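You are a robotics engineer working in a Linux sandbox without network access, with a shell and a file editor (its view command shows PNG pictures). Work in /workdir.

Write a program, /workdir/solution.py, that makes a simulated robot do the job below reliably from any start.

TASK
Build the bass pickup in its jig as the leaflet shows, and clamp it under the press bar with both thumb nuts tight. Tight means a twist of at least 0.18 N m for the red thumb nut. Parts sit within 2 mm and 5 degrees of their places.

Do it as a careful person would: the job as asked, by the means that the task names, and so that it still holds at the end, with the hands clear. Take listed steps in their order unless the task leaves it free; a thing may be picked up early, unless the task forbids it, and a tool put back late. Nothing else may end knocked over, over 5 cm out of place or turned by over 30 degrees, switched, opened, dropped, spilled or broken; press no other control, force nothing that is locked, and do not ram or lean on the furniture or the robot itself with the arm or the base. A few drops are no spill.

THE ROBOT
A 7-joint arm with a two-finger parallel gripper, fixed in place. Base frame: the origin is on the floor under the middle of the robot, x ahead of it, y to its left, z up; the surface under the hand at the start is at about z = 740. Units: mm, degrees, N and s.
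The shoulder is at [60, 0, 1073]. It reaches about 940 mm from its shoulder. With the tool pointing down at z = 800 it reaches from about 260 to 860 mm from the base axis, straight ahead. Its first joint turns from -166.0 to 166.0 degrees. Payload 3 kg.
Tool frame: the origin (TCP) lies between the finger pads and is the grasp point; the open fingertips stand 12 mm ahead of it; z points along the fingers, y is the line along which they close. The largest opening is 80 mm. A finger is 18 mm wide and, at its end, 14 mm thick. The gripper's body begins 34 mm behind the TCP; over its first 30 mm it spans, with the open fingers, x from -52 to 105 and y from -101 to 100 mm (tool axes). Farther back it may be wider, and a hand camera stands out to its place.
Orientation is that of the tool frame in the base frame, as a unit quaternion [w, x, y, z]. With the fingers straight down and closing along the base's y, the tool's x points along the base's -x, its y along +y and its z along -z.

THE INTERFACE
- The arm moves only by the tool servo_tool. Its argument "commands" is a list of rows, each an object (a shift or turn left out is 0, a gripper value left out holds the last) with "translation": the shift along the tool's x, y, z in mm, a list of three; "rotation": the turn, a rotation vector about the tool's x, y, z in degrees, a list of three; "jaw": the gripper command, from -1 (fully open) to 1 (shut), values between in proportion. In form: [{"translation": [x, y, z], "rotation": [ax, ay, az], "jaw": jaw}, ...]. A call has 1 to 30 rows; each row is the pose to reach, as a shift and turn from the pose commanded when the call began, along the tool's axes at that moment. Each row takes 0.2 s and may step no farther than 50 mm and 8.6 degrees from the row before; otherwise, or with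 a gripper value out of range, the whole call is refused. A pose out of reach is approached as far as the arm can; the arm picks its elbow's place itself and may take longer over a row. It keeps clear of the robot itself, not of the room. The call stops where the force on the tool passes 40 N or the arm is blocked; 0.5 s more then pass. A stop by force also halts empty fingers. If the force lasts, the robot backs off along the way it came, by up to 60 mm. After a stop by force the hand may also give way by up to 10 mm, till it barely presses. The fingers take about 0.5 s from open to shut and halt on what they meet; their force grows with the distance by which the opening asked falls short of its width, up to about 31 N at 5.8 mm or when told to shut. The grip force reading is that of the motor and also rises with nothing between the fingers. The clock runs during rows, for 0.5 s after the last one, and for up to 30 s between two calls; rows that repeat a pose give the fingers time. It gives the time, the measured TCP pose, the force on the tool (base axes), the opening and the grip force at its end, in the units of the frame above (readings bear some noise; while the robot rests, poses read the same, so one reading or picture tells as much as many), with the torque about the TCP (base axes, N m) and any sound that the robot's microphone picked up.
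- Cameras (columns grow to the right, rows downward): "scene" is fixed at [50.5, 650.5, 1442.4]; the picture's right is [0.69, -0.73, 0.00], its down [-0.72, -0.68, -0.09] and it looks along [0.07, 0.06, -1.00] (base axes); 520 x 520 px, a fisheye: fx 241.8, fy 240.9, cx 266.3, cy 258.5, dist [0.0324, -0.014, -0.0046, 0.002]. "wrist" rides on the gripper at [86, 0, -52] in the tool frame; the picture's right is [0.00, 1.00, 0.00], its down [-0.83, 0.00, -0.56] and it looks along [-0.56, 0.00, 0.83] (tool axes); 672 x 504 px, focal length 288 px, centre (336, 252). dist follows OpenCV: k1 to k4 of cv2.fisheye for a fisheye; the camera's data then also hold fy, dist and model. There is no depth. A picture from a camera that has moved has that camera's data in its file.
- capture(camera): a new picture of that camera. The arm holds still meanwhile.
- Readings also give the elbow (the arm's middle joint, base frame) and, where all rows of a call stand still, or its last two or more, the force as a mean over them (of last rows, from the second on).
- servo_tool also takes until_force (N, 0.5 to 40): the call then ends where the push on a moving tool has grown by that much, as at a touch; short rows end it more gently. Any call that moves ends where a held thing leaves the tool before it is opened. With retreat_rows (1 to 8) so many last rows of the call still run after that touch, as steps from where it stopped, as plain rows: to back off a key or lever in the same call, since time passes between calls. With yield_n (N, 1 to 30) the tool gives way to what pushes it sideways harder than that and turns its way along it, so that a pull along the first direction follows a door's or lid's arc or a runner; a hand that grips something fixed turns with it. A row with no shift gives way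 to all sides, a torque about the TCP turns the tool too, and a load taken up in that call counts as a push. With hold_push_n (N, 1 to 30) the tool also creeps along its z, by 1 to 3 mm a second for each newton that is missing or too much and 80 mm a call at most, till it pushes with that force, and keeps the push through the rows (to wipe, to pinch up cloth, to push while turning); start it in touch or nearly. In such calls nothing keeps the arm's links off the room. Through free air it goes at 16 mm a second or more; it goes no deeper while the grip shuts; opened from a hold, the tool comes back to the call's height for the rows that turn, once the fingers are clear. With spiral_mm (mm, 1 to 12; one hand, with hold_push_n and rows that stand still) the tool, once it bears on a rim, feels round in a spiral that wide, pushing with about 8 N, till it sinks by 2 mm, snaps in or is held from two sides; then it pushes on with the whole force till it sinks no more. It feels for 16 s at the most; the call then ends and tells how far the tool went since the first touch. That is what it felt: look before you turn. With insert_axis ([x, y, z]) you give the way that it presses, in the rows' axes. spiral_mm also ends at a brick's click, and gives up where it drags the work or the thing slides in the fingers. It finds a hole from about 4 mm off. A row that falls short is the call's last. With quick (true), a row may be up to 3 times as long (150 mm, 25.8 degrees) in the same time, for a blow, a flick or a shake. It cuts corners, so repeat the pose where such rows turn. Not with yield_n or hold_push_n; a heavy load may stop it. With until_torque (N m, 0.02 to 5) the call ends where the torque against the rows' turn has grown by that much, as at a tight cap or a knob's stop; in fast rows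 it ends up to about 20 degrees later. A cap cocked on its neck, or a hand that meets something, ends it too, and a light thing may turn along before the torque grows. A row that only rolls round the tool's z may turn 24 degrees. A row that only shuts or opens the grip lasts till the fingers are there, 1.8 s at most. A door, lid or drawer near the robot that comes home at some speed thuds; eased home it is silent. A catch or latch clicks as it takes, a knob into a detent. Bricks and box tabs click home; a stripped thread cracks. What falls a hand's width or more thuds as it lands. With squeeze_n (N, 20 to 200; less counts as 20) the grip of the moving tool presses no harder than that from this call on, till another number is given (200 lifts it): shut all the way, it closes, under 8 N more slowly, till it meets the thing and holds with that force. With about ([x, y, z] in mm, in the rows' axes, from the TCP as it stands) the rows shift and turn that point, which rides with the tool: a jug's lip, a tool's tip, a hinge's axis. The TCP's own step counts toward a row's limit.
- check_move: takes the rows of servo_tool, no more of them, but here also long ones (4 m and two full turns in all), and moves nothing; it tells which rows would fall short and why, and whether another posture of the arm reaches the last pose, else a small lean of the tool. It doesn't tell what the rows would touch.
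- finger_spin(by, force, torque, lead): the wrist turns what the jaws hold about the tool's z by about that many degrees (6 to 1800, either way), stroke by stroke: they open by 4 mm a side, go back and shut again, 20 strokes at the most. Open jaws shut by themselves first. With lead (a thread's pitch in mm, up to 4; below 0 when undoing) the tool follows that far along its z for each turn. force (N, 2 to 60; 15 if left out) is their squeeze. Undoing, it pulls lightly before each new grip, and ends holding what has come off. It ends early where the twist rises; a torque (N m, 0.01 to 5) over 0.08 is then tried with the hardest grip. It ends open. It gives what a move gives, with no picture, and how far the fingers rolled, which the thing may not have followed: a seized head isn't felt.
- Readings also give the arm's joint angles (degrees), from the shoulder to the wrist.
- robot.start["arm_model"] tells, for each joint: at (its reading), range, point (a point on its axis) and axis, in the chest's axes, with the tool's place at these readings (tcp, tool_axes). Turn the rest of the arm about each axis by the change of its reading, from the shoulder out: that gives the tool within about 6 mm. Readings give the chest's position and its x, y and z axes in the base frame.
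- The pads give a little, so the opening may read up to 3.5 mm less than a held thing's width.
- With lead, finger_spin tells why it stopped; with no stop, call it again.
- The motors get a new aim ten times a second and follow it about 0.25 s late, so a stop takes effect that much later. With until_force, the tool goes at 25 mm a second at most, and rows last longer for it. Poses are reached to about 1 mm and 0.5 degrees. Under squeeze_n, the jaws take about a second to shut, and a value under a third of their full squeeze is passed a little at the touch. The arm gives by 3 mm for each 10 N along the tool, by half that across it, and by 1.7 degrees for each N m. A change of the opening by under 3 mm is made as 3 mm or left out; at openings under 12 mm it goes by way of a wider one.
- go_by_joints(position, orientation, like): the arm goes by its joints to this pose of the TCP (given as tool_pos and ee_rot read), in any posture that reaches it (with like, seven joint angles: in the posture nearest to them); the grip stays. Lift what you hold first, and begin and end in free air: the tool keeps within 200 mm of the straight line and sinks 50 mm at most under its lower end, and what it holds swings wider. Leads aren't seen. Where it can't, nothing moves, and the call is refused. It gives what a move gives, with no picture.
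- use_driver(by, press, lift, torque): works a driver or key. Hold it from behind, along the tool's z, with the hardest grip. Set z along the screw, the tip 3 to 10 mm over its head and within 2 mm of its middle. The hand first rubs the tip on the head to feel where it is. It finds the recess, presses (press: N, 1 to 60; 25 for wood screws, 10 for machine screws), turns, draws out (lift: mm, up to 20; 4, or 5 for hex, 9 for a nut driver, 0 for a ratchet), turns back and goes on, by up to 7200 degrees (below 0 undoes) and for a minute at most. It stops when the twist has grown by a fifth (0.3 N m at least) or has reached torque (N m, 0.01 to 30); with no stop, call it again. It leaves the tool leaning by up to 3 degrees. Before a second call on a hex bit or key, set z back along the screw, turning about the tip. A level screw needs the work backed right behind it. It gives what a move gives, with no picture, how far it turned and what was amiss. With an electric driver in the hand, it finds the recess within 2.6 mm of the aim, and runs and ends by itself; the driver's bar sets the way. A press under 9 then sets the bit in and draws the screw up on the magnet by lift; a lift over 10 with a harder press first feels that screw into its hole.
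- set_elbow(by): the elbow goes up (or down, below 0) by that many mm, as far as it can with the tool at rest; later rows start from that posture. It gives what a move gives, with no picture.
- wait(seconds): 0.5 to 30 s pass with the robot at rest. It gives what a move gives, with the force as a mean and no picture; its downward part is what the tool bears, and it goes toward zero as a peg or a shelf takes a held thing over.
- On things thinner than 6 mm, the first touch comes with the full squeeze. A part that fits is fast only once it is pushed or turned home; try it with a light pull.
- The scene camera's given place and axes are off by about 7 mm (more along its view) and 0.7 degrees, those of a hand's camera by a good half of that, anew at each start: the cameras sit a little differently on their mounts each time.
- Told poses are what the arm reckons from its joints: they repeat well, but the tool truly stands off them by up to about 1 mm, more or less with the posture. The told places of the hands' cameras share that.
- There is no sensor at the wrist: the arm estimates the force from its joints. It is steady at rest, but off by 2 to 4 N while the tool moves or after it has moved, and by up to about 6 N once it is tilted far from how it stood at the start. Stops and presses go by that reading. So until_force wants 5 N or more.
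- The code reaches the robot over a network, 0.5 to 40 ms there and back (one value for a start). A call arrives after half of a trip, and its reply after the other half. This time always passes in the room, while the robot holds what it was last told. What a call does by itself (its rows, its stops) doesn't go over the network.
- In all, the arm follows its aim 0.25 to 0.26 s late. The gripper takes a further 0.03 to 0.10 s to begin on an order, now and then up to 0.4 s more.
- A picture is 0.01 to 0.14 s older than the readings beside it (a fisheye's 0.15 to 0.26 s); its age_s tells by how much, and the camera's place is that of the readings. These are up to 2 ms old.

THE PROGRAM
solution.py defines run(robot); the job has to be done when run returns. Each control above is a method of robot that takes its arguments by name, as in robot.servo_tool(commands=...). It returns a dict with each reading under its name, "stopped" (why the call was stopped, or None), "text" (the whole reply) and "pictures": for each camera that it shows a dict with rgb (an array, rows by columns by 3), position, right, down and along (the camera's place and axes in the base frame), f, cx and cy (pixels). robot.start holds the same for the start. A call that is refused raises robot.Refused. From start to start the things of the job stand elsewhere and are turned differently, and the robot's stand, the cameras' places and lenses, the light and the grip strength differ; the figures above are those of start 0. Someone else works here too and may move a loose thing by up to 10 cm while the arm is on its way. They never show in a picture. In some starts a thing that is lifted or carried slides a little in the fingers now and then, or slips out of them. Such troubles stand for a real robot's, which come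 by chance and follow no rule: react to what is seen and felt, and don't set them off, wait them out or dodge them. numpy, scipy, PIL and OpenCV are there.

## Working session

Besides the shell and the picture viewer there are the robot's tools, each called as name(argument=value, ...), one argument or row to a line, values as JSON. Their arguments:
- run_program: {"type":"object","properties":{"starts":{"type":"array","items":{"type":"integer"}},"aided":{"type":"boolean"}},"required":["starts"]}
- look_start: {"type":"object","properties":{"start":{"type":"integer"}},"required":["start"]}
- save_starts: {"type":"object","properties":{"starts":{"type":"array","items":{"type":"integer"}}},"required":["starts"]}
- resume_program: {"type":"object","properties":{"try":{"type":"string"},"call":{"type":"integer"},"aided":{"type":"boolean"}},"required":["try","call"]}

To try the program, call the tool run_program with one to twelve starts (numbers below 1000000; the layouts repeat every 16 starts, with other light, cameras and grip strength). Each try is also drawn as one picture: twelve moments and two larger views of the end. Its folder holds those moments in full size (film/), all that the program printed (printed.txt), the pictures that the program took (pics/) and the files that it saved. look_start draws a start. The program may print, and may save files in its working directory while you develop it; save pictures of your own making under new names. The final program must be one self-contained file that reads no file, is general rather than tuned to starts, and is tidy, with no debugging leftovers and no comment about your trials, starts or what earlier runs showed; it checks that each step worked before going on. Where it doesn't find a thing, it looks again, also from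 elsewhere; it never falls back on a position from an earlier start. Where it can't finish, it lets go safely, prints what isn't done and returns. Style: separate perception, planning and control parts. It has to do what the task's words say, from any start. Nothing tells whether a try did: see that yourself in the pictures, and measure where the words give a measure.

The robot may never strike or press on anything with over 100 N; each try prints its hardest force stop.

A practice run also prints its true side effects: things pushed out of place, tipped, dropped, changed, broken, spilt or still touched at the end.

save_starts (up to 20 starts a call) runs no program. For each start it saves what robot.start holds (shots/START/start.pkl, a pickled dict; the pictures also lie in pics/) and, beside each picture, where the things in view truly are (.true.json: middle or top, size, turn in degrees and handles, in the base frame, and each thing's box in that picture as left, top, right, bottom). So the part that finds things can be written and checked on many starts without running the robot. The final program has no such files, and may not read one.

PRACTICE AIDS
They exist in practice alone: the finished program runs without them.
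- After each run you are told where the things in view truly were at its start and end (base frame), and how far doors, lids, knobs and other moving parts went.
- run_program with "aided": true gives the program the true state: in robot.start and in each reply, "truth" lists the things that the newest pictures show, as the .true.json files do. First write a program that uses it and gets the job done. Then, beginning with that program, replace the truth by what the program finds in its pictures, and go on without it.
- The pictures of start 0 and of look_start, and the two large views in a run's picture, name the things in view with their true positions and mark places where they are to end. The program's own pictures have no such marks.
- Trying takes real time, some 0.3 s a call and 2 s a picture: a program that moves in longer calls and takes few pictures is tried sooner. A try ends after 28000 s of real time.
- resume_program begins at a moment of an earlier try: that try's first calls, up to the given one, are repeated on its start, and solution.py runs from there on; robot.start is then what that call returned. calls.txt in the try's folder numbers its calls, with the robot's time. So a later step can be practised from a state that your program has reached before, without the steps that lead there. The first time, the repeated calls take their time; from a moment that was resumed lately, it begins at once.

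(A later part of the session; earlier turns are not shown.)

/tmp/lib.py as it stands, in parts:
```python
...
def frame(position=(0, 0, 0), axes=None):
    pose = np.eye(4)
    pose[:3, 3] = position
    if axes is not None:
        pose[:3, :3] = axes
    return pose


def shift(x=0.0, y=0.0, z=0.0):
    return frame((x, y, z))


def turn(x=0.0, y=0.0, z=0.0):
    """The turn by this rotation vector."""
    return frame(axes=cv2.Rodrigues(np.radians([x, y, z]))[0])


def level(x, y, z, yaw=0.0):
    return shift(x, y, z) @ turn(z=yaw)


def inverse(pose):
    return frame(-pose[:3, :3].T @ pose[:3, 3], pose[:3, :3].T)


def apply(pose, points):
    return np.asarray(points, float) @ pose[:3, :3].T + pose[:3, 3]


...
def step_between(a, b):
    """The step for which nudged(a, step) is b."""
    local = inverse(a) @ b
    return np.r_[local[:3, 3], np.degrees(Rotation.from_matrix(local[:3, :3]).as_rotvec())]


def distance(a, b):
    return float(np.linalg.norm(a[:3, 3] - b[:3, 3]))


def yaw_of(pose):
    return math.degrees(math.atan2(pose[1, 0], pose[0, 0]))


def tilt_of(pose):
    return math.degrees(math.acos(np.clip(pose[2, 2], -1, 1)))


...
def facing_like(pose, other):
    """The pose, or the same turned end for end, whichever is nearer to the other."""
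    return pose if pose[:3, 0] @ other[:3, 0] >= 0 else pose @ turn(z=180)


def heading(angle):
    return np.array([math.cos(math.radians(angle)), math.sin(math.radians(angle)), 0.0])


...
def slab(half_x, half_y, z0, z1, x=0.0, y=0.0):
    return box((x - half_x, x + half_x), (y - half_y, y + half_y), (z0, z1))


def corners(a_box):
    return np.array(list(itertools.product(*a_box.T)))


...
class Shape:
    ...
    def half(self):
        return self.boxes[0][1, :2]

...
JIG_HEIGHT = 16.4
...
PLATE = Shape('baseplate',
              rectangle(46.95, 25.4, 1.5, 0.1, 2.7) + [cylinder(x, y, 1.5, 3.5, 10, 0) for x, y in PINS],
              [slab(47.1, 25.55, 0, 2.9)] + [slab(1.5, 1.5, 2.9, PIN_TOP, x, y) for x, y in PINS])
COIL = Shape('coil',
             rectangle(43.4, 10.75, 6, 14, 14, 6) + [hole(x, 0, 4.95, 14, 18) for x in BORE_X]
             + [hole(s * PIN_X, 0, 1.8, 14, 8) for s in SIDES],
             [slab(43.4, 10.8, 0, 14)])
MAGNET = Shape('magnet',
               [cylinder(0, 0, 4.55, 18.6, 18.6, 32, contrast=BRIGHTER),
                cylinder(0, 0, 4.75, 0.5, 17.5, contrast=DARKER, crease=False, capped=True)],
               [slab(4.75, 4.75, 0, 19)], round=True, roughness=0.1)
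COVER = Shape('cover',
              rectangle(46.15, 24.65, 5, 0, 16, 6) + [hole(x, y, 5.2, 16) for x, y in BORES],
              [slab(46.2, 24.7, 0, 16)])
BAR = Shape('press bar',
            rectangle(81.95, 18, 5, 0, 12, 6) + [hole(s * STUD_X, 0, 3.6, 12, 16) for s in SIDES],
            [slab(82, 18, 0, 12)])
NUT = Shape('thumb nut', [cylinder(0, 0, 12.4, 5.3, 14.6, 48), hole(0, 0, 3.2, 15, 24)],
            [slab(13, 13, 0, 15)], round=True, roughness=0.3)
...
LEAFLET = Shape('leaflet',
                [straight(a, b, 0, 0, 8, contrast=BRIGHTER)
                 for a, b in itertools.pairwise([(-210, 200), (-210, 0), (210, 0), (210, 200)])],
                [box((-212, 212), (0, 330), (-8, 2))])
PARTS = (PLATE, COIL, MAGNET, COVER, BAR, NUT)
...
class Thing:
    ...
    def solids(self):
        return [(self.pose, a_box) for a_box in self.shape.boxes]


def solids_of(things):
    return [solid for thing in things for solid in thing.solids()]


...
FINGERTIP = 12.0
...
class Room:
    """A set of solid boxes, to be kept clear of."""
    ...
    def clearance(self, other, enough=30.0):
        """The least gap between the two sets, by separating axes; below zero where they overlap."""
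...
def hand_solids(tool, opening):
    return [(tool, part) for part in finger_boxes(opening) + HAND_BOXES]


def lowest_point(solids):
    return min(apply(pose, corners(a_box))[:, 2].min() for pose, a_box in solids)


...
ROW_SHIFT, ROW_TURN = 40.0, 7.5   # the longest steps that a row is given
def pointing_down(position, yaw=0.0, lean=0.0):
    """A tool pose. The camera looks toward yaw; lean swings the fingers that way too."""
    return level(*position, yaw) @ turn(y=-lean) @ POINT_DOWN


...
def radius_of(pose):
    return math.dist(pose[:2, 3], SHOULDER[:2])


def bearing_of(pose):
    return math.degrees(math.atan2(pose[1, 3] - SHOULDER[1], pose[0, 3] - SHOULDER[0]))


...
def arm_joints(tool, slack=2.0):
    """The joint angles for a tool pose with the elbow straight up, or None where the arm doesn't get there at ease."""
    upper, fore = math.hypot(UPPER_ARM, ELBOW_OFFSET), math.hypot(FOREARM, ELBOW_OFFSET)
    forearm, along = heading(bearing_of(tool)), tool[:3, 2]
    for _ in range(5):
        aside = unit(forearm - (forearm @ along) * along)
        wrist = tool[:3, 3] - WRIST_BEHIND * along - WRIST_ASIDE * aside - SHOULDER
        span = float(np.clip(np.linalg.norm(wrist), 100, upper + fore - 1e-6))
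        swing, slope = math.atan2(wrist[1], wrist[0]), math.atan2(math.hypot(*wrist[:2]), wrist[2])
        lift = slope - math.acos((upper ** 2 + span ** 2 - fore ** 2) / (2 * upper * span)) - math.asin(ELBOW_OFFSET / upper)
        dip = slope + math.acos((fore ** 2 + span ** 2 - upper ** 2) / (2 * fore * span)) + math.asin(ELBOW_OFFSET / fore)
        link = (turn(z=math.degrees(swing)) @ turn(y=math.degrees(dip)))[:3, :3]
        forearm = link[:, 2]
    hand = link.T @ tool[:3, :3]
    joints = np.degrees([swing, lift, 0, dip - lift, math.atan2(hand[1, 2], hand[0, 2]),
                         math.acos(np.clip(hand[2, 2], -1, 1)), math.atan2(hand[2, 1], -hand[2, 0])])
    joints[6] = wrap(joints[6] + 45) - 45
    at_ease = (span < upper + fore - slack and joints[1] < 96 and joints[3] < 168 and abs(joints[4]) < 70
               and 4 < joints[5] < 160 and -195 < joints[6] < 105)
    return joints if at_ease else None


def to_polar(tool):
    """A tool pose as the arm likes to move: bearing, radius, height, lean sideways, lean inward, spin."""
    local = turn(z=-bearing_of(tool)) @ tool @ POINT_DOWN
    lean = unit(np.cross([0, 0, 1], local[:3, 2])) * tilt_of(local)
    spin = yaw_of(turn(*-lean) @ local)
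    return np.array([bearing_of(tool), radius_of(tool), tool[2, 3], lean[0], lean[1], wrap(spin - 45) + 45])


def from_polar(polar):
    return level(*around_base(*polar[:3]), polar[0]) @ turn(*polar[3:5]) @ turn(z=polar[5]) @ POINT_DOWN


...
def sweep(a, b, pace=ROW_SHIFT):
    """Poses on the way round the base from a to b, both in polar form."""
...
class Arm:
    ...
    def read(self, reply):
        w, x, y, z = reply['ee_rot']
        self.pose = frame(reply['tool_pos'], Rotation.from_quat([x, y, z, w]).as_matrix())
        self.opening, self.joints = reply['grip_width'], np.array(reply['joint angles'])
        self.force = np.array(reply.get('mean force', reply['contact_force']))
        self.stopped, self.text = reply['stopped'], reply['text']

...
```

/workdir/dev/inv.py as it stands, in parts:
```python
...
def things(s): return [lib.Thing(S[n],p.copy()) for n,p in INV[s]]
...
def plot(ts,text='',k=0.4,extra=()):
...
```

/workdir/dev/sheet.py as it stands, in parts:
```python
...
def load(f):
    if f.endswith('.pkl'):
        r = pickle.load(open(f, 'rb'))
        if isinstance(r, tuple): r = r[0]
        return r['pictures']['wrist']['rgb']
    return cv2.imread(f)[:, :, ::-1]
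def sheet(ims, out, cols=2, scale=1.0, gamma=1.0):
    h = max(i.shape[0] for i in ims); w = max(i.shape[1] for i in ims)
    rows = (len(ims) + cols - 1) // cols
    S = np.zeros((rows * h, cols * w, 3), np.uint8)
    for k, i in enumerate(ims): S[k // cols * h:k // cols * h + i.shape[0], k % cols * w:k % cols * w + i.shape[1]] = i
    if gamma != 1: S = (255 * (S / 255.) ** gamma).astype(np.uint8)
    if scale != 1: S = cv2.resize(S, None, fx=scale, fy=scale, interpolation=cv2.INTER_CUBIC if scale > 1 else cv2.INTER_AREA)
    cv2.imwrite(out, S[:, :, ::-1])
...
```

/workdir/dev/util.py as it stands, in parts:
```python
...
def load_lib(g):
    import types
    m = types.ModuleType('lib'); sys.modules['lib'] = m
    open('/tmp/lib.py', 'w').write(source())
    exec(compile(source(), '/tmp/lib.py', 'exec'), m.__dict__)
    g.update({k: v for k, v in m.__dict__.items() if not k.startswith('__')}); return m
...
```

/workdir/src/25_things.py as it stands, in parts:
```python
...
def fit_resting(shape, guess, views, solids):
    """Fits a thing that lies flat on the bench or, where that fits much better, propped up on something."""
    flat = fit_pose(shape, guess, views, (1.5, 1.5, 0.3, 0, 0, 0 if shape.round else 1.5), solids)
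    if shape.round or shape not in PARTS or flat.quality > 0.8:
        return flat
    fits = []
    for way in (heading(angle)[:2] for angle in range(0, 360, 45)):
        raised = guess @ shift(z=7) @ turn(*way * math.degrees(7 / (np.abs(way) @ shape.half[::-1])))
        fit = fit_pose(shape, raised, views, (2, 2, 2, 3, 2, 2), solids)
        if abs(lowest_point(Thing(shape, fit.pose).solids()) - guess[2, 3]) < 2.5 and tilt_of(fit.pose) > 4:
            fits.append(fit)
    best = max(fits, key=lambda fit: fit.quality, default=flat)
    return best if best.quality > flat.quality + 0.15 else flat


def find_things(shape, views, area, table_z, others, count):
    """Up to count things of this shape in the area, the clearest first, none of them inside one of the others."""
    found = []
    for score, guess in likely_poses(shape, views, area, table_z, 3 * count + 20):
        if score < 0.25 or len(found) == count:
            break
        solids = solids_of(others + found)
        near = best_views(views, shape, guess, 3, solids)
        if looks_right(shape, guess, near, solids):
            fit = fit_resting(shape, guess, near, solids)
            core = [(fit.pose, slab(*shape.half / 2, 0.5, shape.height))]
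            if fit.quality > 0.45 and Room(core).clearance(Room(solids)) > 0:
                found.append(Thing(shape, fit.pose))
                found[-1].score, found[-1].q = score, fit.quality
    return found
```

View /workdir/view/a.png

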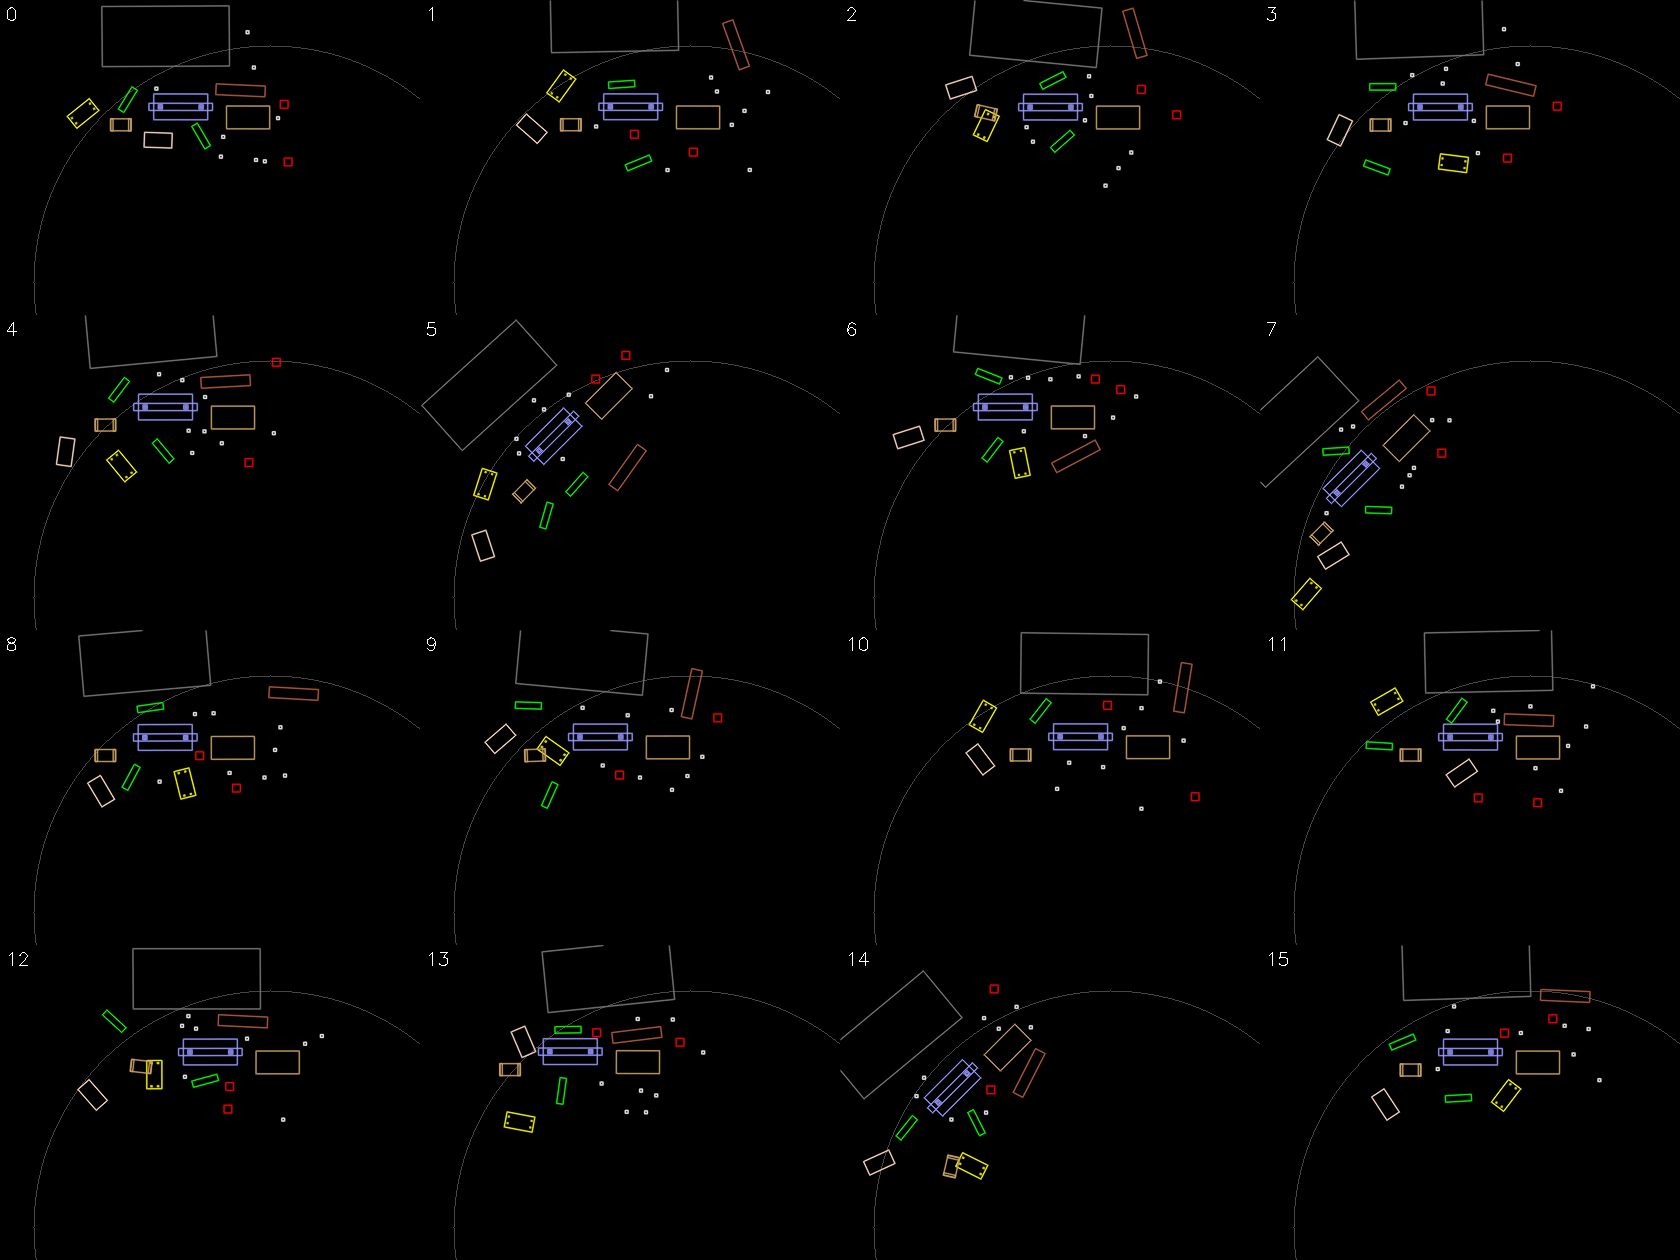

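```bash
cd /workdir; python3 - <<'E'
s=open('src/25_things.py').read()
s=s.replace('''        if abs(lowest_point(Thing(shape, fit.pose).solids()) - guess[2, 3]) < 2.5 and tilt_of(fit.pose) > 4:
''','''        heights = apply(fit.pose, corners(slab(*shape.half, 0, 0)))[:, 2] - guess[2, 3]
        if abs(heights.min()) < 2.5 and np.ptp(heights) > 8:
''').replace("fit.quality > 0.45 and","fit.quality > 0.35 and")
open('src/25_things.py','w').write(s)
E
cat > src/40_plan.py <<'E'


# How high above a part's foot the fingers end when it is taken to be fitted: low enough to hold it, high enough to
# set it in between its neighbours.
GRIP_HEIGHT = {PLATE: 0.6, COIL: 9.0, MAGNET: 11.0, COVER: 6.0, BAR: 3.0, NUT: 4.5}
LEANS = (0, 10, -10, 20, -20, 28, -28, 35, -35, 45, -45)
SAFE_HEIGHT = 27.0                # above the bench, a hand passes over any loose thing, wherever it has been put


def finger_edge(point, yaw, lean):
    """The tool pose at which the lowest edge of the fingertips lies at this point."""
    return pointing_down(point, yaw, lean) @ shift(-9 * np.sign(lean), 0, -FINGERTIP) @ turn()


def grip(height, offset=0.0, lean=0.0):
    """A tool pose in a part's frame: the pads are at offset along the part, and the fingers end at this height."""
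    pads = height + 6 * math.cos(math.radians(lean)) + 9 * abs(math.sin(math.radians(lean)))
    return pointing_down((offset, 0, pads), 0, lean) @ shift(z=6 - FINGERTIP)


@dataclass
class Grasp:
    yaw: float                    # the part looks the same when turned by this much
    grip: np.ndarray              # the tool in the frame of the part so turned
    opening: float

    def tool(self, pose):
        return pose @ turn(z=self.yaw) @ self.grip


class Planner:
    """Plans moves among the things that stay where they are."""

    def __init__(self, things, table_z):
        self.things, self.table_z = things, table_z
        self.room = Room(solids_of(things))

    def leeway(self, tool, opening):
        """How clear the hand is at this pose, coming from above; below zero where it can't get there."""
        if arm_joints(tool) is None or arm_joints(shift(z=SAFE_HEIGHT) @ tool) is None:
            return -1.0
        hand = hand_solids(tool, opening)
        if lowest_point(hand[:2]) < self.table_z or lowest_point(hand[2:]) < self.table_z + 4:
            return -1.0
        return Room(hand).clearance(self.room, 12.0)

    def best_grasp(self, thing, grips, least=2.0):
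        """Of these (grip, drawback) pairs, the one with the most room, or None."""
        upright_round = thing.shape.round and tilt_of(thing.pose) < 45
        best, best_merit = None, -math.inf
        for local, drawback in sorted(grips, key=lambda pair: pair[1]):
            if best_merit >= 12 - drawback:
                break
            for yaw, spare in itertools.product(range(0, 360, 15 if upright_round else 180), (14, 7)):
                grasp = Grasp(yaw, local, 2 * thing.shape.half[1] + spare)
                tool = grasp.tool(thing.pose)
                leeway = self.leeway(tool, grasp.opening)
                merit = min(leeway, spare - 2) - drawback - abs(to_polar(tool)[5] - 70) / 100
                if leeway >= least and merit > best_merit:
                    best, best_merit = grasp, merit
        return best

    def fitting_grasp(self, thing, least=2.0):
        """An upright grasp at the middle, as fitting the part needs it, or None."""
        if tilt_of(thing.pose) > 3:
            return None
        offsets = (0,) if thing.shape.round else (0, -4, 4)
        return self.best_grasp(thing, [(grip(GRIP_HEIGHT[thing.shape], x), abs(x) / 2) for x in offsets], least)

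    def moving_grasp(self, thing):
        """Any grasp that is good enough to carry the part elsewhere, or None."""
        shape = thing.shape
        height = -1.5 if shape is PLATE and tilt_of(thing.pose) > 3 else min(GRIP_HEIGHT[shape], 2.5)
        offsets = [0] if shape.round else np.linspace(-1, 1, 9) * min(shape.half[0] - 12, 50)
        leans = (0,) if shape is PLATE else LEANS
        return self.best_grasp(thing, [(grip(height, x, lean), abs(x) / 8 + abs(lean) / 4)
                                       for x in offsets for lean in leans])

    def route(self, start, goal, opening, load=(), pace=ROW_SHIFT):
        """Poses from start to goal: up, round the base and down. load is the solids held, in the tool frame."""
        def moving(tool):
            return hand_solids(tool, opening) + [(tool @ pose, a_box) for pose, a_box in load]

        def raised(tool, height, radius):
            polar = to_polar(tool)
            polar[2] += max(0, self.table_z + height - lowest_point(moving(tool)))
            return [polar, np.r_[polar[0], min(polar[1], radius), polar[2:]]]

        def free(tool):
            return lowest_point(moving(tool)) > self.table_z + SAFE_HEIGHT - 4 and Room(moving(tool)).clearance(self.room) > 5

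        for radius, height in itertools.product((math.inf, 760, 700, 600, 500), (SAFE_HEIGHT + 2, 45, 75, 130)):
            leaving, arriving = raised(start, height, radius), raised(goal, height, radius)
            for upright in ((), (0,), (1,), (0, 1)):
                stops = [to_polar(start), *leaving, *arriving[::-1], to_polar(goal)]
                for k in upright:
                    stops[2 + k] = stops[2 + k] * [1, 1, 1, 0, 0, 1]
                legs = [sweep(a, b, 12) for a, b in itertools.pairwise(stops)]
                if (all(arm_joints(tool, 0.5) is not None for leg in legs for tool in leg)
                        and all(free(tool) for leg in legs[1:-1] for tool in leg)):
                    return [tool for a, b in itertools.pairwise(stops) for tool in sweep(a, b, pace)]
        return None

    def free_place(self, thing, hold, outline):
        """A near pose within the outline at which the held part can be set down and taken again, or None."""
        tool = thing.pose @ inverse(hold)
        grid = [(x, y) for x in range(0, 900, 20) for y in range(-600, 900, 20)
                if cv2.pointPolygonTest(outline, (x, y), True) > 0.5 * thing.shape.half[0]]
        for x, y in sorted(grid, key=lambda spot: math.dist(spot, thing.pose[:2, 3])):
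            spot = level(x, y, self.table_z)
            if not 400 < radius_of(spot) < 770 or Room([(spot, slab(30, 30, 0, 19))]).clearance(self.room) < 0:
                continue
            poses = [spot @ turn(z=yaw) for yaw in range(0, 360, 30)]
            for pose in sorted(poses, key=lambda pose: np.linalg.norm(step_between(tool, pose @ inverse(hold))[3:])):
                placed = Thing(thing.shape, pose)
                if (self.leeway(pose @ inverse(hold), 2 * thing.shape.half[1] + 12) > 6
                        and Room(placed.solids()).clearance(self.room) > 15 and self.fitting_grasp(placed, 8)):
                    return pose
        return None

    def drag(self, thing):
        """Poses for the shut fingertips that slide a flat part to where it can be taken, or None."""
        flat = level(*thing.pose[:2, 3], self.table_z, yaw_of(thing.pose))
        props = [other for other in self.things if Room(other.solids()).clearance(Room(Thing(thing.shape, flat).solids())) < 0]
        room = Room(solids_of(other for other in self.things if other not in props))
        gap = min(5.0, Room(Thing(thing.shape, flat).solids()).clearance(room) - 0.5)
        ways = [heading(angle) for angle in range(0, 360, 15)]
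        for length in range(10, 200, 10):
            ways = [way for way in ways if Room(Thing(thing.shape, shift(*length * way) @ flat).solids()).clearance(room) > gap]
            for way in ways:
                there = Thing(thing.shape, shift(*length * way) @ flat)
                spare = Thing(thing.shape, shift(*10 * heading(bearing_of(there.pose))) @ there.pose)
                if (Room(there.solids()).clearance(self.room) > 8 and self.fitting_grasp(there, 5)
                        and self.fitting_grasp(spare)):
                    poses = self.pressing(thing, length * way)
                    if poses:
                        return poses
        return None

    def pressing(self, thing, move):
        """Poses for the shut fingertips on a part's top as it slides by move, with the least lean, or None."""
        count = math.ceil(np.linalg.norm(move) / 5)
        offsets = (0,) if thing.shape.round else np.array([0, -0.3, 0.3, -0.5, 0.5]) * thing.shape.half[0]
        for lean, x, yaw in itertools.product(LEANS, offsets, (0, 180, 45, -45, 135, 90)):
            point = apply(thing.pose, (x, 0, thing.shape.height))
            ease = np.linspace(lean, np.clip(lean, -10, 10), count + 1)
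            poses = [finger_edge(point + move * k / count, bearing_of(thing.pose) + yaw, ease[k]) for k in range(count + 1)]
            if all(self.leeway(shift(z=-1) @ tool, 0) > 2 for tool in poses):
                return poses
        return None
E
sed -i 's/ @ shift(-9 \* np.sign(lean), 0, -FINGERTIP) @ turn()/ @ shift(-9 * np.sign(lean), 0, -FINGERTIP)/' src/40_plan.py
cat > dev/t11.py <<'E'
import sys; sys.path.insert(0,'dev')
from util import *; load_lib(globals()); import inv, time
np.set_printoptions(precision=0,suppress=True,linewidth=200)
t=finger_edge(np.array([0,0,0.]),0,30); print('edge low',lowest_point(hand_solids(t,0)[:2]), lowest_point(hand_solids(finger_edge(np.zeros(3),0,-30),0)[:2]), lowest_point(hand_solids(grip(2.5,0,30),0)[:2]))
for s in range(16):
    ts=inv.things(s); jig=ts[0].pose; tz=jig[2,3]-JIG_HEIGHT; t0=time.time(); msg=''
    outline=cv2.convexHull(np.vstack([apply(t.pose,corners(t.shape.boxes[0]))[:,:2] for t in ts if t.shape is not LEAFLET]).astype(np.float32))
    jig=facing_like(jig,turn(z=bearing_of(jig)+45))
    for shape in PARTS:
        while (c:=[t for t in ts if t.shape is shape]):
            P={t:Planner([o for o in ts if o is not t],tz) for t in c}
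            G={t:P[t].fitting_grasp(t) for t in c}
            th=min(c,key=lambda t:G[t] is None); p=P[th]; g=G[th]
            over=jig@shift(z=50)@grip(5)
            if g is None:
                g=p.moving_grasp(th); d=p.drag(th) if shape is not MAGNET else None
                msg+=f'\n   {shape.name} r{radius_of(th.pose):.0f}'
                if g:
                    tool=g.tool(th.pose); th.pose=th.pose@turn(z=g.yaw); hold=inverse(g.grip); pl=p.free_place(th,hold,outline)
                    msg+=f' shift[off {g.grip[0,3]:.0f} lean {to_polar(tool)[3:]} lee {p.leeway(tool,g.opening):.0f}/{g.opening:.0f} route {p.route(over,tool,g.opening) is not None}'
                    if pl is not None: msg+=f' to r{radius_of(pl):.0f} d{distance(pl,th.pose):.0f} {to_polar(pl@g.grip)[3:]} route {p.route(tool,pl@g.grip,10,[(hold,b) for b in shape.boxes]) is not None}]'
                    else: msg+=' NOPLACE]'
                if d: msg+=f' drag[{distance(d[0],d[-1]):.0f} {to_polar(d[0])[3:]} route {Planner(ts,tz).route(over,d[0],0) is not None}]'
                if not g and not d: msg+=' NONE'
            else:
                tool=g.tool(th.pose)
                if p.route(over,tool,g.opening) is None or p.route(tool,over,g.opening,[(inverse(g.grip),b) for b in shape.boxes]) is None: msg+=f'\n   {shape.name} NOROUTE'
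            ts.remove(th)
    print(s,'%.0fs'%(time.time()-t0),msg,flush=True)
E
python3 dev/t11.py
```

```text
edge low 0.0 0.0 2.5
0 5s 
   baseplate r841 drag[58 [ -0. -20.  -0.] route True]
   magnet r838 shift[off 3 lean [  29.  -20. -125.] lee 10/24 route True to r762 d76 [  29.  -20. -124.] route True]
1 4s 
   press bar r807 shift[off -12 lean [ 0. -0. 31.] lee 12/50 route True to r769 d45 [ 0. -0. 40.] route True] drag[20 [ 0. -0.  1.] route True]
2 6s 
   baseplate r667 shift[off 18 lean [ -8.  -3. 115.] lee 12/65 route True NOPLACE] drag[40 [-0. -0. -0.] route True]
   coil r700 shift[off 18 lean [-20.  -3. 100.] lee 4/29 route True to r752 d128 [  2. -20. 185.] route True]
   magnet r323 shift[off 1 lean [-10.   3.  72.] lee 12/24 route True to r400 d77 [-10.   1.  87.] route True]
   cover r818 shift[off -3 lean [26. -9. 71.] lee 12/63 route True to r742 d158 [-13. -25. -27.] route True] drag[30 [ -0. -10.  -0.] route True]
   press bar r835 shift[off -14 lean [ 4. -9. 22.] lee 12/50 route True to r764 d71 [ 6. -8. 37.] route True] drag[50 [ 0. -0.  1.] route True]
3 4s 
   coil r817 shift[off -9 lean [ 8. -6. 54.] lee 12/36 route True to r768 d53 [10. -1. 82.] route True] drag[30 [  0. -10.   0.] route True]
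   magnet r849 shift[off -3 lean [ 18. -22.  39.] lee 7/24 route True to r764 d85 [ 23. -16.  54.] route True]
   cover r813 drag[30 [  0. -10.   0.] route True]
4 4s 
   coil r857 NONE
   magnet r832 shift[off 2 lean [-13. -15. 138.] lee 12/24 route True to r677 d184 [-11. -17. 146.] route True]
   cover r838 shift[off 28 lean [-25. -12. 116.] lee 12/63 route True to r768 d83 [-22. -17. 127.] route True] drag[48 [  0. -20.   0.] route True]
5 4s 
   magnet r839 shift[off 2 lean [ -3. -20. 172.] lee 12/24 route True to r762 d142 [  17.  -10. -120.] route True]
   thumb nut r835 shift[off -2 lean [ 14. -14.  45.] lee 12/40 route True to r757 d87 [ 15. -13.  48.] route True] drag[48 [  0. -20.   0.] route True]
6 5s 
   coil r842 NONE
   magnet r805 shift[off 1 lean [ -8.  -6. 126.] lee 12/24 route True to r766 d73 [ -8.  -6. 130.] route True]
   cover r859 shift[off 38 lean [  30.  -18. -122.] lee 12/63 route True to r766 d99 [ 24. -26. 223.] route False] drag[68 [  0. -20.   1.] route True]
7 3s 
   coil r811 shift[off -9 lean [ 7. -8. 41.] lee 12/36 route True to r764 d120 [10. -2. 76.] route True] drag[60 [ 0. -0.  1.] route True]
   magnet r844 shift[off -2 lean [  4. -20.  12.] lee 9/24 route True to r764 d93 [ -5. -19. -15.] route True]
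   magnet r821 shift[off -1 lean [  2. -10.  14.] lee 12/24 route True to r764 d59 [ -3. -10. -15.] route True]
   press bar r820 drag[40 [  0. -10.   0.] route True]
8 4s 
   baseplate r516 drag[10 [-0. -0. -0.] route True]
   coil r792 drag[30 [-0. -0. -0.] route True]
9 5s 
   baseplate r707 shift[off 35 lean [ 6. -4. 14.] lee 6/65 route True NOPLACE] drag[60 [ 0. -0. 45.] route True]
   coil r876 drag[86 [  0. -28.   1.] route True]
   cover r858 drag[96 [  0. -28.   0.] route True]
10 4s 
   coil r711 drag[10 [ 0. -0.  0.] route True]
   magnet r361 shift[off 1 lean [-10.   2.  76.] lee 12/24 route True to r405 d50 [-10.   2.  80.] route True]
   magnet r787 shift[off -2 lean [20. -1. 87.] lee 10/24 route True to r762 d33 [ 19.   5. 104.] route True]
11 4s 
   baseplate r850 drag[68 [  0. -20.   1.] route True]
   magnet r646 NONE
   thumb nut r367 shift[off 1 lean [-9.  4. 64.] lee 12/40 route True to r400 d34 [-9.  5. 63.] route True] drag[20 [ -0.  10. 180.] route True]
12 4s 
   baseplate r640 drag[30 [ 0. -0. 45.] route True]
   coil r535 shift[off -24 lean [-0.  0. 84.] lee 10/36 route True to r528 d9 [ 0.  0. 98.] route True] drag[20 [-0. -0. -0.] route True]
   coil r862 shift[off -33 lean [  4. -20.  11.] lee 12/36 route True to r768 d96 [ 16. -12.  53.] route True] drag[78 [  0. -20.   0.] route True]
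   magnet r362 shift[off 1 lean [-9.  4. 67.] lee 12/24 route True to r402 d41 [-9.  4. 66.] route True]
   press bar r693 drag[90 [-0. -0. -0.] route True]
13 4s 
   coil r775 NONE
   cover r832 shift[off 6 lean [ -6. -19. -19.] lee 12/63 route True to r708 d143 [-15. -14. -47.] route True]
14 6s 
   baseplate r506 shift[off -0 lean [ 0. -6. -3.] lee 12/65 route True NOPLACE] drag[20 [ 0. -0.  0.] route True]
   magnet r815 shift[off -1 lean [ 7. -7. 44.] lee 12/24 route True to r766 d58 [ 8. -5. 57.] route True]
   magnet r799 shift[off -1 lean [ 9. -4. 67.] lee 12/24 route True to r766 d143 [ 8. -5. 57.] route True]
   cover r801 shift[off -9 lean [-0.  0. 41.] lee 12/63 route True to r767 d35 [ 0. -0. 46.] route True] drag[20 [ 0. -0.  1.] route True]
   thumb nut r885 shift[off 4 lean [-20. -40. 154.] lee 12/40 route True to r628 d261 [ 45.   6. -82.] route True] drag[91 [  0. -45. 180.] route True]
15 3s 
```

```bash
cd /workdir; cat > dev/t12.py <<'E'
import sys; sys.path.insert(0,'dev')
from util import *; m=load_lib(globals()); import inv, time
np.set_printoptions(precision=0,suppress=True,linewidth=200)
ims=[]
for s,shape,r in ((4,COIL,857),(6,COIL,842),(13,COIL,775),(11,MAGNET,646),(8,PLATE,516),(12,BAR,693)):
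    ts=inv.things(s); th=min([t for t in ts if t.shape is shape],key=lambda t:abs(radius_of(t.pose)-r))
    ts=[t for t in ts if t.shape not in PARTS[:PARTS.index(shape)]]
    im=inv.plot(ts,'',1.2); c=np.array([(900-th.pose[1,3])*1.2,(1000-th.pose[0,3])*1.2]).astype(int)
    im=np.pad(im,((200,200),(200,200),(0,0))); im=im[c[1]:c[1]+400,c[0]:c[0]+400].copy(); cv2.putText(im,str(s),(5,20),0,.6,(255,255,255)); ims.append(im)
sheet(ims,'view/a.png',3)
import inspect
src=inspect.getsource(m.arm_joints).replace('return joints if at_ease else None','return joints'); exec(src)
for r in (260,290,320,360,400): print(r,arm_joints(from_polar(np.array([0,r,755,0,0,70.]))))
E
python3 dev/t12.py; python3 - <<'E'
import pickle
d=pickle.load(open('/workdir/shots/0/start.pkl','rb'))
print([j['range'] for j in d['arm_model']['joints']] if 'joints' in d['arm_model'] else d['arm_model'].keys())
E
```

```text
260 [  0.  16.   0. 175. 180.  11. 110.]
290 [  0.  16.   0. 171. 180.   7. 110.]
320 [ -0.  17.   0. 166. 180.   3. 110.]
360 [  0.  19.   0. 160.   0.   1. -70.]
400 [  0.  22.   0. 153.   0.   5. -70.]
dict_keys(['at', 'range', 'point', 'axis', 'slides', 'tcp', 'tool_axes'])
```

View /workdir/view/a.png

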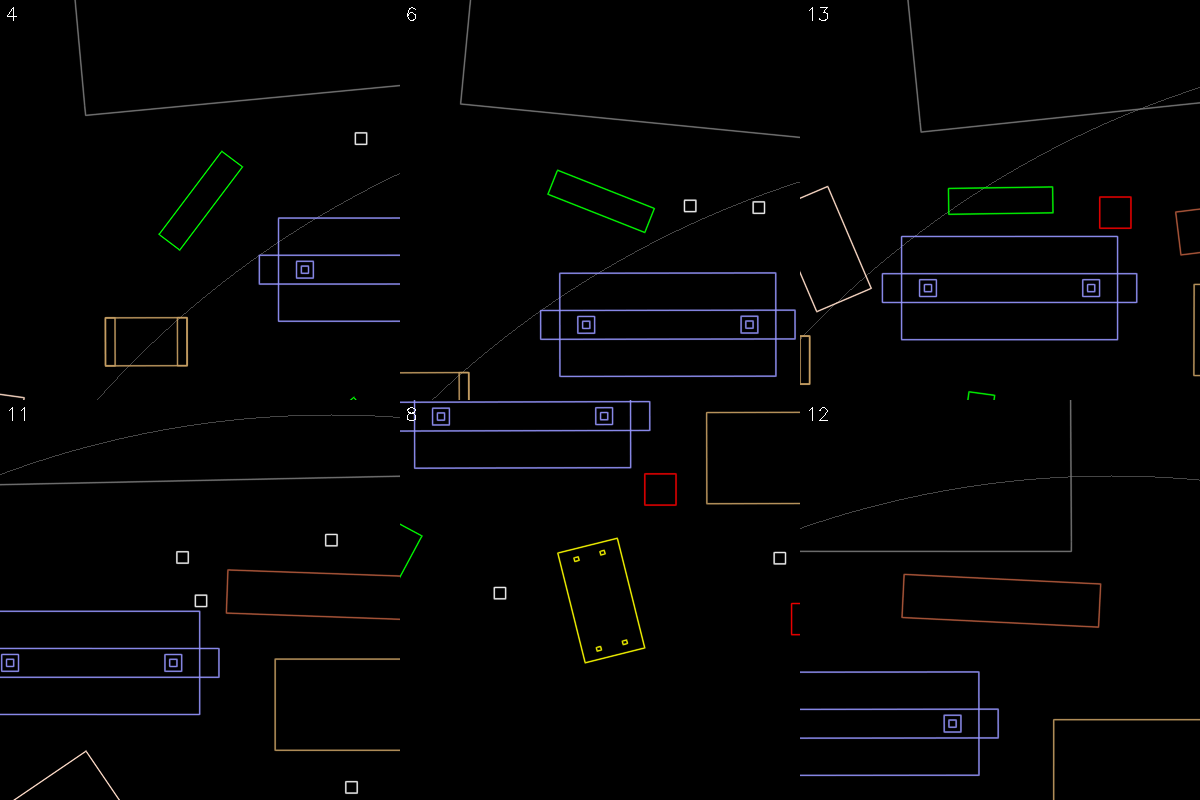

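```bash
cd /workdir; python3 - <<'E'
import pickle
d=pickle.load(open('/workdir/shots/0/start.pkl','rb'))
print(d['arm_model']['range']); print(d.keys())
E
cat runs/009_start8/calls.txt | sed -n 1,12p | cut -c1-220; grep -h "spiral\|spin" runs/009_start8/printed.txt runs/010_start8/printed.txt | cut -c1-420 | head -12
```

```text
[[-164.0, 164.0], [-99.0, 99.0], [-164.0, 164.0], [6.0, 174.0], [-164.0, 164.0], [-33.0, 179.0], [-209.0, 119.0]]
dict_keys(['stopped', 'text', 'time_s', 'tool_pos', 'ee_rot', 'contact_force', 'wrist_torque', 'grip_width', 'gripper_force', 'joint angles', 'elbow', 'chest position', 'chest axes', 'pictures', 'arm_model'])
1 2.4 s go_by_joints
2 7.1 s servo_tool
3 7.1 s capture
4 10.3 s servo_tool
5 10.3 s capture
6 15.7 s servo_tool
7 15.7 s capture
8 19.3 s servo_tool
9 19.3 s capture
10 25.8 s servo_tool
11 27.0 s servo_tool
12 27.0 s capture
spin [ 1.5   0.28 -0.51] 39.2 [ 1.27  1.37 -0.09] 111.5 ['time_s: 499.8', 'wrist_torque: [-0.09, 0.38, 0.11]', 'fingers rolled: 930.0', 'strokes: 6']
spin [ 0.5  -0.11  0.2 ] 39.6 [-0.41  0.08 -1.26] 111.7 ['time_s: 561.9', 'wrist_torque: [-0.21, 0.18, -0.09]', 'fingers rolled: 900.0', 'strokes: 6']
spin [ 1.   -0.11  0.3 ] 38.8 [-0.27 -0.87 -0.34] 112.1 ['time_s: 623.0', 'wrist_torque: [0.01, 0.07, 0.19]', 'fingers rolled: 900.0', 'strokes: 6']
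spin [ 1.3  -0.02  0.29] 38.8 [0.71 0.88 0.5 ] 112.7 ['time_s: 684.1', 'wrist_torque: [-0.17, 0.29, 0.1]', 'fingers rolled: 900.0', 'strokes: 6']
spin [1.21 0.58 0.8 ] 38.8 [ 0.77  0.54 -0.88] 113.2 ['time_s: 745.2', 'wrist_torque: [0.0, 0.02, 0.2]', 'fingers rolled: 900.0', 'strokes: 6']
spin [0.97 0.27 1.32] 38.8 [-0.49 -1.1   0.99] -34.0 ['time_s: 1072.8', 'wrist_torque: [-0.03, -0.03, 0.07]', 'fingers rolled: 544.0', 'strokes: 6', 'stopped: the twist at the wrist rose to the torque asked for']
spin [0.8 0.8 3.7] 39.4 [ 0.45 -0.03 -0.72] 108.9 ['time_s: 1161.1', 'wrist_torque: [-0.02, 0.09, 0.13]', 'fingers rolled: 1010.0', 'strokes: 7']
spin [ 0.85 -0.1   6.8 ] 40.2 [ 0.76 -0.78 -0.2 ] 109.0 ['time_s: 1222.4', 'wrist_torque: [-0.14, 0.1, 0.06]', 'fingers rolled: 900.0', 'strokes: 6']
spin [ 0.57 -0.03  7.1 ] 39.8 [ 0.83  0.01 -1.35] 35.6 ['time_s: 1259.3', 'wrist_torque: [-0.08, 0.03, 0.18]', 'fingers rolled: 319.0', 'strokes: 4', 'stopped: the twist at the wrist rose to the torque asked for']
spin [ 0.14 -0.28  7.2 ] 38.8 [ 0.78 -0.82  0.45] 40.4 ['time_s: 1271.8', 'wrist_torque: [-0.01, 0.12, 0.18]', 'fingers rolled: 2.0', 'strokes: 2', 'stopped: the twist at the wrist rose to the torque asked for']
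spin [ 1.53 -0.28  7.5 ] 39.0 [ 0.57 -0.4   0.06] -33.2 ['time_s: 1320.1', 'wrist_torque: [0.0, 0.25, 0.16]', 'fingers rolled: 331.0', 'strokes: 5', 'stopped: the twist at the wrist rose to the torque asked for']
```

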